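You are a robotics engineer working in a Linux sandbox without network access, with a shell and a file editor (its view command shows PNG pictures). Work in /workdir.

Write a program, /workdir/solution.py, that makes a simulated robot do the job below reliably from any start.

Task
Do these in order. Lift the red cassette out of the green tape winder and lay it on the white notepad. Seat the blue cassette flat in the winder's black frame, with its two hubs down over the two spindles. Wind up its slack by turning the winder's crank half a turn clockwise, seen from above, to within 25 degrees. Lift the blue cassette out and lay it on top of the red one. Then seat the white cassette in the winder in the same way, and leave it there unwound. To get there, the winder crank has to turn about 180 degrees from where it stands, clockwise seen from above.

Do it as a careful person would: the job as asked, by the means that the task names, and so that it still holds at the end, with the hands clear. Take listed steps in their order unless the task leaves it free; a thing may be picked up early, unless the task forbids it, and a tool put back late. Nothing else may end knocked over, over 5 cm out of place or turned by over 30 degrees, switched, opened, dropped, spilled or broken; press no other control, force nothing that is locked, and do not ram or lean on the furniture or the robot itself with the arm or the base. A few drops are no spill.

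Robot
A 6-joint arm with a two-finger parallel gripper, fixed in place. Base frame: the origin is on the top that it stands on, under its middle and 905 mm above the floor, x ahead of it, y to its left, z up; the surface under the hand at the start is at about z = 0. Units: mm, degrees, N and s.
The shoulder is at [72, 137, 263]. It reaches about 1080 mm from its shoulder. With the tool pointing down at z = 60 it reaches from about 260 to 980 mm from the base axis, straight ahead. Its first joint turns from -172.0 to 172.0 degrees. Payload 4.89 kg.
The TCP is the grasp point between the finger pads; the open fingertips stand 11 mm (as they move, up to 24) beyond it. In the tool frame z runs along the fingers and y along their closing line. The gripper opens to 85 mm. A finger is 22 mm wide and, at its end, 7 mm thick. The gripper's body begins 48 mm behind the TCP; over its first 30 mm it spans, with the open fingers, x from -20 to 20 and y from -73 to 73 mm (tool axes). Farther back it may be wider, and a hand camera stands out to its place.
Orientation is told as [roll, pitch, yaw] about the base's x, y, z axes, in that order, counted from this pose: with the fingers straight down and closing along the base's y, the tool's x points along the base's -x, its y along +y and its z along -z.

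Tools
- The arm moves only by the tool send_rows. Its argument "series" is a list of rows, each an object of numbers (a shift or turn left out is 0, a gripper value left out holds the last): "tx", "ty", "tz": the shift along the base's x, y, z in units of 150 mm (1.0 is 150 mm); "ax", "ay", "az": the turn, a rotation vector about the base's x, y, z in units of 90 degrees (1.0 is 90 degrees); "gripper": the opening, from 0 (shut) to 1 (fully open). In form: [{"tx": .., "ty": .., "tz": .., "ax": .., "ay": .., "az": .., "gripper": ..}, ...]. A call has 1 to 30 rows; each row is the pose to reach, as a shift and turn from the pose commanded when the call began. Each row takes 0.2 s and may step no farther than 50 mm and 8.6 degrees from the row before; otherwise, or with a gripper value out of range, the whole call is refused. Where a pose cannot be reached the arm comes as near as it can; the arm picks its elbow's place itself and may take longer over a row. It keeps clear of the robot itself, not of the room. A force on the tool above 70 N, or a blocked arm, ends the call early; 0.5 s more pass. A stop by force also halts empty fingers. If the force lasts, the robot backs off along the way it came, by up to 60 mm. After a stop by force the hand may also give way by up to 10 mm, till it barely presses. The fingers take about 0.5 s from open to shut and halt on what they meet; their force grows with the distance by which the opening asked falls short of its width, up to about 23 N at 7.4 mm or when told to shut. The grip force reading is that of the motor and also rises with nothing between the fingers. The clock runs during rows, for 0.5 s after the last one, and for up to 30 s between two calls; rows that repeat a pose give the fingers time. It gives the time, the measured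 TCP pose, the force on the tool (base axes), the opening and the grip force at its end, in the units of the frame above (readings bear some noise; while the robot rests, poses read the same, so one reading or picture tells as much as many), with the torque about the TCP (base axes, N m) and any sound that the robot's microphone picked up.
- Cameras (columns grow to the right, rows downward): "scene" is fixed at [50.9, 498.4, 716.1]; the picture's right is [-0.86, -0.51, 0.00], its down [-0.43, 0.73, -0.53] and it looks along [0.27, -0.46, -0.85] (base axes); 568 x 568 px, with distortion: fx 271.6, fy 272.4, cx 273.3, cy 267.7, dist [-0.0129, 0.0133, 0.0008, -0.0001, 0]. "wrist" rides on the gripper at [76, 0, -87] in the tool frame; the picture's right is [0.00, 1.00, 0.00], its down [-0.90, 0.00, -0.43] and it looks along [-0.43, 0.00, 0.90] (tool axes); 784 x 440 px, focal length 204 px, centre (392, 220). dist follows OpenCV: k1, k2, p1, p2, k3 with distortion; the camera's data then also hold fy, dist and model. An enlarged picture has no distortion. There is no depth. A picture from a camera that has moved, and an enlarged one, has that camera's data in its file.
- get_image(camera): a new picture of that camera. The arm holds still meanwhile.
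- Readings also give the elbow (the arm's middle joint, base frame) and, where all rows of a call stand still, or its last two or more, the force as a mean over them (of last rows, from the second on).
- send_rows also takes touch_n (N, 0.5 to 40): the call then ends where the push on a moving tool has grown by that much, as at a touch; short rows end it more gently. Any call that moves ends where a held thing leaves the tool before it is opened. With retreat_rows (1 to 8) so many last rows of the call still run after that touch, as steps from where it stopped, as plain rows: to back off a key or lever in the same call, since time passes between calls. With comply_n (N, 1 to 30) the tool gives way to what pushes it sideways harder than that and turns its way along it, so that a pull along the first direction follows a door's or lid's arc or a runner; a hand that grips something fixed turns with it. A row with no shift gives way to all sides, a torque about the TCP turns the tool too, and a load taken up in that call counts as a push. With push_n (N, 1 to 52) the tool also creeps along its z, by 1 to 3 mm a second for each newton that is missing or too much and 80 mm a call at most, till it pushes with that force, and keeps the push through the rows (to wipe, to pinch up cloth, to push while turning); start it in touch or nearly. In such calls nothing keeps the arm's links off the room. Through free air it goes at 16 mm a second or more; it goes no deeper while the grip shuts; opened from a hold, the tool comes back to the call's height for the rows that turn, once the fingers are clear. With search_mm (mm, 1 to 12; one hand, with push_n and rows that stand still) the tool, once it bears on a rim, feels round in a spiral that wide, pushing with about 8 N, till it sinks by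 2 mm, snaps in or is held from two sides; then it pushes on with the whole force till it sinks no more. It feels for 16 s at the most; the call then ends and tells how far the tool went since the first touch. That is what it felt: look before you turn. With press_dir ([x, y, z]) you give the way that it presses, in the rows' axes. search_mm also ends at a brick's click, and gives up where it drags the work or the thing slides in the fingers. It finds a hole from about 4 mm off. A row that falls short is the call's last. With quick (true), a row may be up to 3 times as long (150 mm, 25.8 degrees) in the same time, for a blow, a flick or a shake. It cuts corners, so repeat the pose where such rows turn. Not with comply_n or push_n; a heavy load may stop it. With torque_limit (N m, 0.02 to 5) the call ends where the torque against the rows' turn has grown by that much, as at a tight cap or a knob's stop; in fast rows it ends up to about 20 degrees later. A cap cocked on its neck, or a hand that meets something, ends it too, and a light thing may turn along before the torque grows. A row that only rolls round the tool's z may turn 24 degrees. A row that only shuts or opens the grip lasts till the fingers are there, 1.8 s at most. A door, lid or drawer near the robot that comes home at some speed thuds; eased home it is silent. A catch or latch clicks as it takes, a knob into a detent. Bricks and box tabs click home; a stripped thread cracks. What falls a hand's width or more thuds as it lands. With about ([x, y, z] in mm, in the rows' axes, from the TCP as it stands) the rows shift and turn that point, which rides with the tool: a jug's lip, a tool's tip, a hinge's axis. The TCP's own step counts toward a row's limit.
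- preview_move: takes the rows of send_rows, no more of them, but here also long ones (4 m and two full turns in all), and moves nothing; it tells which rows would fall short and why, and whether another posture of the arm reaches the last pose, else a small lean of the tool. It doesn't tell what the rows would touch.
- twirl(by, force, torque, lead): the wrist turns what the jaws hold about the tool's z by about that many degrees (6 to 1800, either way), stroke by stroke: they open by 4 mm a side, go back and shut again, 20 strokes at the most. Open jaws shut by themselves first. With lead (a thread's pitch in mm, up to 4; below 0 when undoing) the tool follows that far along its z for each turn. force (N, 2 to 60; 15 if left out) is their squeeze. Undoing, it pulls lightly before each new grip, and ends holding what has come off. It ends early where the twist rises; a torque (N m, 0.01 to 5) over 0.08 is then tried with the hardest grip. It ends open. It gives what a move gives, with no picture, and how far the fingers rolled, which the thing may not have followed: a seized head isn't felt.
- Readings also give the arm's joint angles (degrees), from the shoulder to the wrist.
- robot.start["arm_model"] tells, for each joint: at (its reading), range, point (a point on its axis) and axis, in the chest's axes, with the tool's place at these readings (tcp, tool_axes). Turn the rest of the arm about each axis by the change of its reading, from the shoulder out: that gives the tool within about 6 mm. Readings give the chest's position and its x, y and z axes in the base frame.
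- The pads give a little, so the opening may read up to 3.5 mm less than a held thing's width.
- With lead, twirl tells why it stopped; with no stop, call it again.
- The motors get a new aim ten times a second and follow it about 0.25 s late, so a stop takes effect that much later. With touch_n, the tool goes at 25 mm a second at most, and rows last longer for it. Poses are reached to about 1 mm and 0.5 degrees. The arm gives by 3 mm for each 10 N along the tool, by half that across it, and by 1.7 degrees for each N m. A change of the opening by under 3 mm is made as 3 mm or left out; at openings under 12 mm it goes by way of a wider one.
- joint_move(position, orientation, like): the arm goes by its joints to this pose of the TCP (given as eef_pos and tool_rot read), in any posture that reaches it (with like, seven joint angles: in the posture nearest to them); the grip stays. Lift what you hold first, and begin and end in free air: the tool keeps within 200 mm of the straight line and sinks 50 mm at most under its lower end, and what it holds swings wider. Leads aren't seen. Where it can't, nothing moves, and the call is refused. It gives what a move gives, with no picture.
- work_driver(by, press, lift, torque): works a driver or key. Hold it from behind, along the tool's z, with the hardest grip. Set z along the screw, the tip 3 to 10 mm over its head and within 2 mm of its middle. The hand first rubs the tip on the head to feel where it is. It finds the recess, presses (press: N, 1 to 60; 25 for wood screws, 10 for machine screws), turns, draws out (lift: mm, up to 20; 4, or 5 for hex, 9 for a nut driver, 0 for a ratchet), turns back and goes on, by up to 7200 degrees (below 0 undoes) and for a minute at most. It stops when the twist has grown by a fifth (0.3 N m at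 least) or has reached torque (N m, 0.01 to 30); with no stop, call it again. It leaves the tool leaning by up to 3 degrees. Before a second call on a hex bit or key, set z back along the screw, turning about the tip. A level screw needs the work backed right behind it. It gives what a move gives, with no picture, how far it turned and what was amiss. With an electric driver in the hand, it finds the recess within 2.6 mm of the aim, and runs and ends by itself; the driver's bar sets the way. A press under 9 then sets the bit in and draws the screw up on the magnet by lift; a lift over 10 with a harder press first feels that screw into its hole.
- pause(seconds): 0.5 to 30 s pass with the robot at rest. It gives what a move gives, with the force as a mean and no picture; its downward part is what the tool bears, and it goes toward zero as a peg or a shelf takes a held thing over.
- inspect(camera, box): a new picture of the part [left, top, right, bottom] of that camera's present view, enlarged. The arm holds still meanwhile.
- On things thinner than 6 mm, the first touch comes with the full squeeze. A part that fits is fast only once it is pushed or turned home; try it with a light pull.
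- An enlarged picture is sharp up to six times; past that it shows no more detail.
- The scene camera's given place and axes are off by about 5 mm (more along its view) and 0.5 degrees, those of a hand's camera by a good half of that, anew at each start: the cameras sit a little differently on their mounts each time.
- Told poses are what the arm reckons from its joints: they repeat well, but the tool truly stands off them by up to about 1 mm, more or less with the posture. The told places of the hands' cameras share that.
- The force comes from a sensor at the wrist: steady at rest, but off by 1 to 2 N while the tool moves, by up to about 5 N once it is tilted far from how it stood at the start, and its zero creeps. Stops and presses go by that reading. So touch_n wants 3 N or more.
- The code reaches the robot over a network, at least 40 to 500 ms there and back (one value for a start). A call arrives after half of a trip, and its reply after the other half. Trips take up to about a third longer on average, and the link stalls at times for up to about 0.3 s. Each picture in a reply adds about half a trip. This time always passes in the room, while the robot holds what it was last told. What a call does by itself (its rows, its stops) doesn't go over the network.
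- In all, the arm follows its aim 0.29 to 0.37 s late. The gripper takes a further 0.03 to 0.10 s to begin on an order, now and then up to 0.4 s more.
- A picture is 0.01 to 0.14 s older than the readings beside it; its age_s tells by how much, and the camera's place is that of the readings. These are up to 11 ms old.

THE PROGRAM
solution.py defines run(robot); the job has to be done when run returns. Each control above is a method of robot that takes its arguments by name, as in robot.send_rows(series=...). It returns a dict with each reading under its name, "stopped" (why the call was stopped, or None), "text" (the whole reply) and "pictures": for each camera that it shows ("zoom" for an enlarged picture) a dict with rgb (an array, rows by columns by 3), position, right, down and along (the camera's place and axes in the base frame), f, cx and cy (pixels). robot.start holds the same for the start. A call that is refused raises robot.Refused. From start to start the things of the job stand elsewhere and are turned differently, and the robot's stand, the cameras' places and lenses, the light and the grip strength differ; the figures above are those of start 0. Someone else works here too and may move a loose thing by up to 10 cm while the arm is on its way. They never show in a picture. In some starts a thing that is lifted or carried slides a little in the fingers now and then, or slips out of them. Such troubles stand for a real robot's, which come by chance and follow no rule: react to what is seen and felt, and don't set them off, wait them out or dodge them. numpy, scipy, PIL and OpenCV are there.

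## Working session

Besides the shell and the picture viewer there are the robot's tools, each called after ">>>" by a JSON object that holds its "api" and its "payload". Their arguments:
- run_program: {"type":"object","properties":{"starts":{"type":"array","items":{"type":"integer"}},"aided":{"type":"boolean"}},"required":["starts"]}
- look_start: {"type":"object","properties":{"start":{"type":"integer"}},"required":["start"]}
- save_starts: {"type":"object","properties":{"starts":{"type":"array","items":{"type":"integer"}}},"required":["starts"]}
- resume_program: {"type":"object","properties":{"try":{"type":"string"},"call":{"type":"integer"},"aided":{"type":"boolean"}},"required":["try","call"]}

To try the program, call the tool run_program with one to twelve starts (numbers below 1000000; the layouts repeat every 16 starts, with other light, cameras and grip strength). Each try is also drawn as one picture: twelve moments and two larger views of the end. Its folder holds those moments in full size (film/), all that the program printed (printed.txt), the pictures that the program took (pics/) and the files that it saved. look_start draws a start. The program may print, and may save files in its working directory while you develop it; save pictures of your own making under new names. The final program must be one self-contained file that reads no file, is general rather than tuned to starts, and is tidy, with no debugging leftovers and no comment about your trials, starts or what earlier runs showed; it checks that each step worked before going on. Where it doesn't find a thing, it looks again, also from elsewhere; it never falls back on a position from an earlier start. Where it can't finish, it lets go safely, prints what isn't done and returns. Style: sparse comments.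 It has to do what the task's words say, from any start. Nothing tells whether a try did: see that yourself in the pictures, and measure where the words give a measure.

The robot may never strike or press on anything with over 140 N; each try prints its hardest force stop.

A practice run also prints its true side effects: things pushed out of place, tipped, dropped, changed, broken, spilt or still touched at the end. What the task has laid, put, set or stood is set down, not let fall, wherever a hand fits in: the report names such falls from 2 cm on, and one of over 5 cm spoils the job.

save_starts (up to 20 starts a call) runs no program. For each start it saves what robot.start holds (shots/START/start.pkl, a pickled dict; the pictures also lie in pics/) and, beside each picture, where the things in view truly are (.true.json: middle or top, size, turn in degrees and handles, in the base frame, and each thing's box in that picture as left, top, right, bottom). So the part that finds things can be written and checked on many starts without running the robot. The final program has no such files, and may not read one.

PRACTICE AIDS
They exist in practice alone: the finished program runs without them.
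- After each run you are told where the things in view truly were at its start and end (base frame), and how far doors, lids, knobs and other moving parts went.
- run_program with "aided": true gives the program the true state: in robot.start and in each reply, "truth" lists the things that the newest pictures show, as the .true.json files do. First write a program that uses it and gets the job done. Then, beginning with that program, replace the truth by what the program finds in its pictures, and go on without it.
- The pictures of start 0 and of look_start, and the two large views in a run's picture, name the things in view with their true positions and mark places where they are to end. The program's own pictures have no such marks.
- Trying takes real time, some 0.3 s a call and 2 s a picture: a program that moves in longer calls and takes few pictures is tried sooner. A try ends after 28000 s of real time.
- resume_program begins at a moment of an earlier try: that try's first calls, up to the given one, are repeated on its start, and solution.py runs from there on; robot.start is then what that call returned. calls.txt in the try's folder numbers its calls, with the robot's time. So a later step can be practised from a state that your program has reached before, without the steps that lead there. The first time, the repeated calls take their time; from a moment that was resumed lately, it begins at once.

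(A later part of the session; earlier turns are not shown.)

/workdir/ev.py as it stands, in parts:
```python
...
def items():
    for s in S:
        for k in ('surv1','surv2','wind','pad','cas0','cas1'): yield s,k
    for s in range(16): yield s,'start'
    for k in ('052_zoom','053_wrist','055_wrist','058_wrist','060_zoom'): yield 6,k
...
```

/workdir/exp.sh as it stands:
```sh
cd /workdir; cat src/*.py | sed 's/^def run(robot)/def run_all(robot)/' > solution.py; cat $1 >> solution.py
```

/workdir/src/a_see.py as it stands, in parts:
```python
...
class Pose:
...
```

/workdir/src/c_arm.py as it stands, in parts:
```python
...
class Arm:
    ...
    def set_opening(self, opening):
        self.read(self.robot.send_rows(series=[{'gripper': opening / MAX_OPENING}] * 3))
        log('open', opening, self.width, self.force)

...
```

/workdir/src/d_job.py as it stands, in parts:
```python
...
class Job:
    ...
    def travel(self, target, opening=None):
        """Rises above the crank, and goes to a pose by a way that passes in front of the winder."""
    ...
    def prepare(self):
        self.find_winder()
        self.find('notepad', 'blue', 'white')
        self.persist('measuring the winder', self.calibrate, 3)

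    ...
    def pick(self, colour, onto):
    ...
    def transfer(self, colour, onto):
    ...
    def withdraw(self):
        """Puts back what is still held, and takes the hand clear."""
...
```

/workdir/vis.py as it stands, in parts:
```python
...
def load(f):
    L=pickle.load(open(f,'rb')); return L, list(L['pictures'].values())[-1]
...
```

```bash
cd /workdir && sed -n '/calibrated/,$p' runs/015_start4/log.txt | cut -c1-170 | grep -v "^held" | head -48; cat runs/014_start4/printed.txt; grep -E "spot (blue|white)" runs/014_start4/log.txt
```

```text
calibrated [2.0 -0.0 5.7 519.8 -199.8] 49.66 179.68 [-0.0 0.1 -0.1 0.1 -0.1 0.1 -0.1 -0.0 -0.0]
rows 14 [583.4 106.4 118.4][-7.0 16.4 0.7] [-0.2 -0.5 0.1] 72.50  50.80
spot blue 0.64 s1.00 v1.00 [586.9 110.8 9.8][-7.9 -0.3 0.8]
rows 2 [587.0 110.4 118.2][-7.7 15.1 0.0] [-0.4 -0.4 -0.1] 72.50  52.60
rows 21 [587.3 110.3 26.2][-8.1 14.8 -0.1] [0.2 0.7 1.7] 72.50 stopped in row 21: the force on the tool changed by as much as was asked; t 57.60
open 81.50 81.50 [0.0 0.6 0.3]
rows 9 [587.3 110.1 97.3][-8.0 14.8 0.0] [0.2 -0.3 -0.6] 81.50  62.00
rows 3 [586.7 111.1 117.7][-8.0 14.8 0.0] [-0.3 0.5 -0.7] 72.50  63.50
spot blue 0.85 s1.00 v1.00 [537.8 88.7 10.0][-10.4 -0.2 0.6]
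rows 4 [538.0 88.8 117.6][-10.5 15.2 -0.1] [0.1 0.4 -0.2] 72.50  65.70
spot blue 0.87 s1.00 v1.00 [537.9 88.3 9.6][-10.4 -0.4 0.7]
rows 2 [538.0 88.9 117.5][-10.5 15.2 -0.1] [0.4 0.4 -0.2] 72.50  67.50
rows 21 [537.1 87.8 22.2][-10.4 14.8 0.1] [-0.2 0.0 0.4] 72.50  72.60
open 55.00 62.90 [-0.1 0.2 0.1]
rows 5 [538.8 88.3 36.2][-10.5 14.8 0.1] [-0.1 0.0 -1.0] 62.90  76.90
rows 5 [498.3 38.9 56.5][-10.5 15.1 0.0] [0.2 0.3 -0.8] 62.90  79.50
rows 5 [538.8 87.9 56.5][-10.5 14.7 0.1] [-0.3 -0.2 -0.6] 62.90  81.70
rows 5 [498.5 38.2 55.6][-10.5 15.1 0.2] [0.1 0.8 -0.8] 62.90  84.00
rows 5 [539.4 88.0 56.1][-10.5 14.6 0.3] [-0.1 0.0 -0.4] 62.90  86.30
rows 5 [498.6 38.3 56.8][-10.7 14.9 -0.2] [0.0 0.3 -0.7] 62.90  88.50
rows 5 [538.9 88.7 55.7][-10.5 14.6 0.4] [-0.2 -0.1 -0.3] 62.90  90.80
rows 5 [499.1 38.4 56.3][-10.6 14.8 -0.2] [0.2 0.5 -0.6] 62.90  93.00
rows 5 [538.7 88.2 55.9][-10.5 15.0 0.3] [0.2 -0.3 -0.4] 62.90  95.30
rows 11 [537.8 87.7 22.1][-10.0 15.0 0.2] [-0.4 0.3 1.8] 62.90 stopped in row 11: the force on the tool changed by as much as was asked; t 98.60
open 72.00 71.90 [-0.2 -0.1 0.1]
rows 9 [537.6 87.6 80.6][-10.0 15.0 0.2] [-0.2 0.0 -0.8] 71.90  103.00
rows 4 [538.1 88.4 117.6][-10.5 14.9 0.2] [0.0 0.1 -0.2] 71.90  104.70
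spot blue 0.89 s1.00 v1.00 [538.2 87.2 9.8][-10.3 -0.3 0.8]
rows 2 [538.1 87.3 117.2][-10.0 14.9 0.2] [-0.1 0.1 -0.4] 71.90  106.50
rows 21 [538.1 87.4 21.6][-10.5 15.1 -0.3] [0.0 0.1 0.1] 71.60  111.60
open 55.00 63.20 [-0.3 0.2 0.1]
rows 5 [538.9 87.3 36.6][-10.5 15.1 -0.3] [-0.1 0.1 -0.7] 63.20  115.20
rows 5 [498.3 37.3 56.5][-10.5 15.1 -0.3] [0.1 0.3 -0.7] 63.20  117.80
rows 5 [538.8 87.1 56.3][-10.4 15.0 -0.0] [-0.4 0.1 -0.3] 55.20 stopped in row 5: the held thing left the tool; the commanded pose is now t 120.10
open 64.20 63.90 [-0.3 0.2 -0.1]
rows 6 [538.5 87.0 98.0][-10.4 15.1 -0.1] [-0.2 0.2 -0.6] 63.90  123.90
spot blue 0.82 s0.88 v0.94 [521.4 65.3 10.0][-11.1 -1.1 0.7]
rows 4 [521.9 65.6 117.3][-11.2 14.9 0.0] [0.2 0.6 -0.5] 71.90  127.00
spot blue 0.85 s1.00 v1.00 [521.5 65.1 9.8][-11.0 -0.2 0.6]
rows 2 [521.2 64.8 117.3][-11.2 14.9 0.0] [0.4 0.5 -0.7] 71.90  128.80
rows 21 [521.7 65.0 21.7][-10.7 14.9 0.0] [-0.2 0.4 0.0] 71.90  133.90
open 55.00 62.90 [-0.4 0.3 1.0]
rows 5 [521.4 65.0 36.6][-11.3 15.4 -0.2] [0.1 0.3 -0.7] 62.90  137.50
rows 5 [481.4 15.1 57.0][-11.3 15.4 -0.2] [0.5 0.5 -0.7] 62.90  140.00
rows 5 [521.2 65.1 56.5][-11.1 15.1 0.3] [-0.2 0.1 -0.6] 62.90  142.30
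rows 5 [481.5 15.1 56.3][-11.2 15.4 -0.4] [0.3 0.3 -0.7] 62.90  144.50
rows 5 [521.7 65.1 56.2][-11.2 15.4 -0.4] [-0.4 -0.4 -0.5] 62.90  146.80
rows 5 [481.0 14.8 56.7][-11.2 15.4 -0.2] [-0.1 0.6 -0.5] 62.90  149.10
All steps are done.
spot blue 0.73 s0.54 v1.00 [584.3 107.8 16.3][-7.8 0.4 0.4]
spot blue 0.74 s0.54 v1.00 [587.0 108.4 11.6][-8.1 -0.9 -0.3]
spot blue 0.68 s0.63 v1.00 [578.4 106.5 27.2][-7.2 3.2 0.5]
spot blue 0.59 s0.65 v1.00 [576.6 106.2 30.4][-7.2 3.9 0.2]
spot white 0.54 s0.84 v1.00 [703.5 17.1 33.0][-4.6 1.7 1.2]
spot white 0.59 s0.84 v1.00 [702.4 17.4 34.1][-4.6 1.9 1.5]
spot white 0.44 s0.73 v1.00 [714.8 16.7 35.9][-6.8 17.4 1.6]
spot white 0.59 s0.84 v1.00 [701.7 17.5 34.9][-4.6 2.1 2.0]
spot white 0.37 s0.81 v0.23 [746.1 272.9 40.5][22.8 1.9 -4.9]
spot white 0.53 s0.82 v1.00 [701.3 17.6 35.2][-4.6 2.0 2.1]
spot white 0.38 s0.84 v1.00 [702.5 17.4 34.2][-4.5 1.6 0.7]
spot blue 0.72 s0.74 v1.00 [583.4 106.2 19.7][-7.1 1.8 1.4]
spot blue 0.72 s0.78 v1.00 [583.1 106.1 20.2][-7.1 2.0 1.4]
spot blue 0.65 s1.00 v1.00 [586.8 110.9 10.2][-7.9 -0.3 0.5]
spot blue 0.65 s0.99 v1.00 [519.8 -199.5 49.9][179.6 -0.3 0.3]
spot blue 0.65 s1.00 v1.00 [520.1 -199.7 50.2][179.6 0.1 0.6]
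spot blue 0.74 s1.00 v1.00 [245.1 76.4 35.7][166.2 0.3 1.0]
spot white 0.43 s0.99 v1.00 [722.5 17.2 9.8][-4.7 -0.1 0.1]
spot white 0.51 s0.99 v1.00 [722.5 17.2 9.8][-4.7 -0.2 0.1]
spot white 0.61 s0.98 v1.00 [722.5 17.2 9.6][-4.7 -0.1 0.2]
spot white 0.72 s0.99 v1.00 [519.8 -200.1 49.7][179.6 -0.2 -0.1]
```

```bash
cd /workdir && cat > e3.py <<'EOF'


def run(robot):
    job = Job(robot); arm = job.arm
    job.prepare()
    job.pick('red', 'notepad')
    job.travel(Pose(np.array([430., -10, 118]), arm.pose.R))
    print(arm.pose.p)
    arm.held = None; arm.set_opening(72)
    job.transfer('red', 'notepad')
    job.withdraw()
EOF
sh exp.sh e3.py
```

```text
(no output)
```

>>> {"api": "run_program", "payload": {"starts": [5], "aided": true}}

```text
start 5: the program crashed; ended at 134 s after 46 calls; force stops 0; side effects: cassette was dropped, not set down; cassette was let fall 32 cm into its place; picture: runs/016_start5/film.png
truly, at the start (base frame, mm): cassette middle [226.0, -509.0, 45.0], turned 135.0 degrees; notepad middle [308.0, -180.0, 8.0], turned 167.0 degrees; cassette middle [455.0, -315.0, 5.0], turned -22.0 degrees; winder tape well top [226.0, -509.0, 40.0], turned 135.0 degrees; winder crank middle [287.0, -442.0, 47.0], turned to 0.0 degrees (shut 0.0, open 360.0); cassette middle [543.0, -417.0, 5.0], turned 67.0 degrees; tape winder middle [262.0, -474.0, 24.0], turned 135.0 degrees; mixer power switch middle [3.0, -541.0, 134.0], turned to -0.0 degrees (shut 0.0, open 48.0); mixer mute switch middle [102.0, -654.0, 146.0], turned to -0.0 degrees (shut 0.0, open 48.0); mixer treble knob middle [26.0, -633.0, 182.0], turned to 135.0 degrees (shut 0.0, open 270.0); mixer echo knob middle [51.0, -659.0, 182.0], turned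 to 0.0 degrees (shut 0.0, open 270.0); mixer master knob middle [-23.0, -581.0, 179.0], turned to 0.0 degrees (shut 0.0, open 270.0); computer keyboard middle [11.0, -293.0, 13.0], turned 135.0 degrees; mixer phones knob middle [77.0, -684.0, 182.0], turned to 67.5 degrees (shut 0.0, open 270.0); mixer bass knob middle [102.0, -710.0, 182.0], turned to 135.0 degrees (shut 0.0, open 270.0); furry microphone cover middle [163.0, -657.0, 21.0]
truly, at the end (base frame, mm): cassette middle [384.0, -63.0, -235.0], turned 134.0 degrees; notepad middle [308.0, -180.0, 8.0], turned 167.0 degrees; cassette middle [455.0, -315.0, 5.0], turned -22.0 degrees; winder tape well top [226.0, -509.0, 40.0], turned 135.0 degrees; winder crank middle [287.0, -442.0, 47.0], turned to -0.0 degrees (shut 0.0, open 360.0); cassette middle [543.0, -417.0, 5.0], turned 67.0 degrees; computer keyboard middle [11.0, -293.0, 13.0], turned 135.0 degrees; tape winder middle [262.0, -474.0, 24.0], turned 135.0 degrees; mixer power switch middle [3.0, -541.0, 134.0], turned to -0.0 degrees (shut 0.0, open 48.0); card reader copy button middle [-157.0, -355.0, 31.0], slid to -0.0 (shut 0.0, open 4.0); mixer master knob middle [-23.0, -581.0, 179.0], turned to 0.0 degrees (shut 0.0, open 270.0); card reader middle [-141.0, -396.0, 20.0], turned 135.0 degrees; mixer treble knob middle [26.0, -633.0, 182.0], turned to 135.0 degrees (shut 0.0, open 270.0); mixer mute switch middle [102.0, -654.0, 146.0], turned to -0.0 degrees (shut 0.0, open 48.0); mixer echo knob middle [51.0, -659.0, 182.0], turned to 0.0 degrees (shut 0.0, open 270.0); wooden block middle [-50.0, -615.0, 34.0], turned 135.0 degrees
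truly, parts that move: winder crank turns from 0 (shut) to 360 (open) degrees: 0 at the start, 0 to 0 on the way, -0 at the end; mixer power switch turns from 0 (shut) to 48 (open) degrees: -0 at the start, -0 to -0 on the way, -0 at the end; mixer mute switch turns from 0 (shut) to 48 (open) degrees: -0 at the start, -0 to -0 on the way, -0 at the end; mixer treble knob turns from 0 (shut) to 270 (open) degrees: 135 at the start, 135 to 135 on the way, 135 at the end; mixer echo knob turns from 0 (shut) to 270 (open) degrees: 0 at the start, 0 to 0 on the way, 0 at the end; mixer master knob turns from 0 (shut) to 270 (open) degrees: 0 at the start, 0 to 0 on the way, 0 at the end; mixer phones knob turns from 0 (shut) to 270 (open) degrees: 67.5 at the start, 67.5 to 67.5 on the way, 67.5 at the end; mixer bass knob turns from 0 (shut) to 270 (open) degrees: 135 at the start, 135 to 135 on the way, 135 at the end
[429.5  -9.8 117.4]
Traceback (most recent call last):
  File "solution.py", line 932, in run
    job.transfer('red', 'notepad')
    ~~~~~~~~~~~~^^^^^^^^^^^^^^^^^^
  File "solution.py", line 828, in transfer
    self.persist(NAMES[colour], attempt, 8)
    ~~~~~~~~~~~~^^^^^^^^^^^^^^^^^^^^^^^^^^^
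  File "solution.py", line 602, in persist
    return step()
  File "solution.py", line 823, in attempt
    self.pick(colour, onto)
    ~~~~~~~~~^^^^^^^^^^^^^^
  File "solution.py", line 753, in pick
    self.find(colour)
    ~~~~~~~~~^^^^^^^^
  File "solution.py", line 673, in find
    raise Stuck(f'the {NAMES[names[0]]} is nowhere to be seen')
<run_path>.Stuck: the red cassette is nowhere to be seen
```

```bash
cd /workdir && sed -i 's/Pose(np.array(\[430., -10, 118\]), arm.pose.R)/Pose(job.winder([70, -200, 78]), arm.pose.R)/' e3.py && sh exp.sh e3.py && cat > short.py <<'EOF'
EOF
```

```text
(no output)
```

>>> {"api": "run_program", "payload": {"starts": [2], "aided": true}}

```text
start 2: the program ran to its end; ended at 84 s after 44 calls; force stops 0; side effects: none; picture: runs/017_start2/film.png
truly, at the start (base frame, mm): cassette middle [520.0, -200.0, 45.0], turned 180.0 degrees; notepad middle [310.0, 89.0, 8.0], turned 139.0 degrees; cassette middle [496.0, 19.0, 5.0], turned -83.0 degrees; winder tape well top [520.0, -200.0, 40.0], turned 180.0 degrees; winder crank middle [515.0, -110.0, 47.0], turned to 0.0 degrees (shut 0.0, open 360.0); cassette middle [679.0, 28.0, 5.0], turned -91.0 degrees; tape winder middle [520.0, -150.0, 24.0], turned 180.0 degrees
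truly, at the end (base frame, mm): cassette middle [309.0, 89.0, 21.0], turned 139.0 degrees; notepad middle [310.0, 89.0, 8.0], turned 139.0 degrees; cassette middle [496.0, 19.0, 5.0], turned -83.0 degrees; winder crank middle [515.0, -110.0, 47.0], turned to 0.0 degrees (shut 0.0, open 360.0); cassette middle [679.0, 28.0, 5.0], turned -91.0 degrees; computer keyboard middle [215.0, -200.0, 13.0], turned 180.0 degrees; tape winder middle [520.0, -150.0, 24.0], turned -180.0 degrees; chair seat middle [256.0, 156.0, -228.0], turned to -0.0 degrees (shut 0.0, open 360.0)
truly, parts that move: winder crank turns from 0 (shut) to 360 (open) degrees: 0 at the start, 0 to 0 on the way, 0 at the end; mixer mute switch turns from 0 (shut) to 48 (open) degrees: -0 at the start, -0 to -0 on the way, -0 at the end; mixer master knob turns from 0 (shut) to 270 (open) degrees: 0 at the start, 0 to 0 on the way, 0 at the end; mixer mic knob turns from 0 (shut) to 270 (open) degrees: 0 at the start, 0 to 0 on the way, 0 at the end; mixer modular knob turns from 0 (shut) to 270 (open) degrees: 0 at the start, 0 to 0 on the way, 0 at the end; mixer drums knob turns from 0 (shut) to 270 (open) degrees: 0 at the start, 0 to 0 on the way, 0 at the end; chair seat turns from 0 (shut) to 360 (open) degrees: -0 at the start, -0 to -0 on the way, -0 at the end
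[4.511e+02 4.000e-01 1.179e+02]
```

```bash
cd /workdir && python3 - <<'EOF'
import pickle
st=pickle.load(open('shots/0/start.pkl','rb')); print(st.keys())
EOF
cat shots/0/pics/000_scene.true.json | python3 -c "
import json,sys
T=json.load(sys.stdin); T=T if isinstance(T,list) else T['things']
for t in T: print({k:v for k,v in t.items() if k!='box'})" | cut -c1-260 | head -14; grep -A3 -n "rows.*450\|spot red" runs/017_start2/log.txt | sed -n 9,24p | cut -c1-120
```

```text
dict_keys(['stopped', 'text', 'clock', 'eef_pos', 'tool_rot', 'force', 'torque', 'width', 'finger_force', 'joint angles', 'elbow', 'chest position', 'chest axes', 'pictures', 'arm_model'])
{'name': 'cassette', 'centre': [520.0, -200.0, 45.0], 'size': [100.0, 63.0, 10.0], 'yaw': 180.0, 'tilt': 0, 'foot_top_z': [40.0, 50.0]}
{'name': 'notepad', 'centre': [335.0, 51.0, 8.0], 'size': [130.0, 105.0, 16.0], 'yaw': -21.0, 'tilt': 0, 'foot_top_z': [0.0, 16.0]}
{'name': 'cassette', 'centre': [555.0, 32.0, 5.0], 'size': [100.0, 63.0, 10.0], 'yaw': 39.0, 'tilt': 0, 'foot_top_z': [0.0, 10.0]}
{'name': 'winder tape well', 'top': [520.0, -200.0, 40.0], 'size': [104.0, 67.0], 'yaw': 180.0}
{'name': 'winder crank', 'centre': [515.0, -110.0, 47.0], 'handles': [[492.0, -110.0, 66.0]], 'moves': 'turns', 'axis': [0.0, 0.0, -1.0], 'pivot': [520.0, -110.0, 44.0], 'now': 0.0, 'shut_open': [0.0, 360.0]}
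{'name': 'cassette', 'centre': [748.0, 73.0, 5.0], 'size': [100.0, 63.0, 10.0], 'yaw': 109.0, 'tilt': 0, 'foot_top_z': [0.0, 10.0]}
{'name': 'tape winder', 'centre': [520.0, -150.0, 24.0], 'size': [150.0, 190.0, 48.0], 'yaw': 180.0, 'tilt': 0, 'foot_top_z': [0.0, 48.0]}
21-open 55.00 62.60 [-0.4 -0.3 3.3]
--
26:spot red 0.65 s0.75 v1.00 [447.3 2.2 19.1][179.1 2.8 4.7]
27:spot red 0.78 s0.75 v1.00 [447.3 2.3 19.2][179.1 2.8 5.4]
28-rows 3 [446.3 4.2 117.8][-2.7 12.1 -5.5] [0.0 -0.3 -0.4] 72.10  54.40
29:spot red 0.75 s0.95 v1.00 [447.3 2.0 16.9][179.4 7.5 0.3]
30-rows 3 [445.9 1.8 118.3][-0.7 7.7 -0.4] [-0.1 0.3 0.3] 72.10  56.00
31-rows 19 [445.2 2.2 31.3][-0.1 7.4 -0.1] [-0.2 0.0 -0.1] 72.10  60.50
32-open 55.00 62.60 [-0.6 0.5 1.3]
--
47:spot red 0.87 s1.00 v1.00 [309.7 89.4 25.8][138.8 0.2 1.1]
48:spot red 0.57 s0.61 v0.99 [325.5 107.4 25.0][-41.2 -0.3 -2.3]
49-lies red [0.0 0.7 0.0][-0.2 0.0 0.0]
50-rows 5 [310.0 89.1 199.7][-40.8 14.9 0.0] [0.0 0.1 0.2] 72.10  83.80
```

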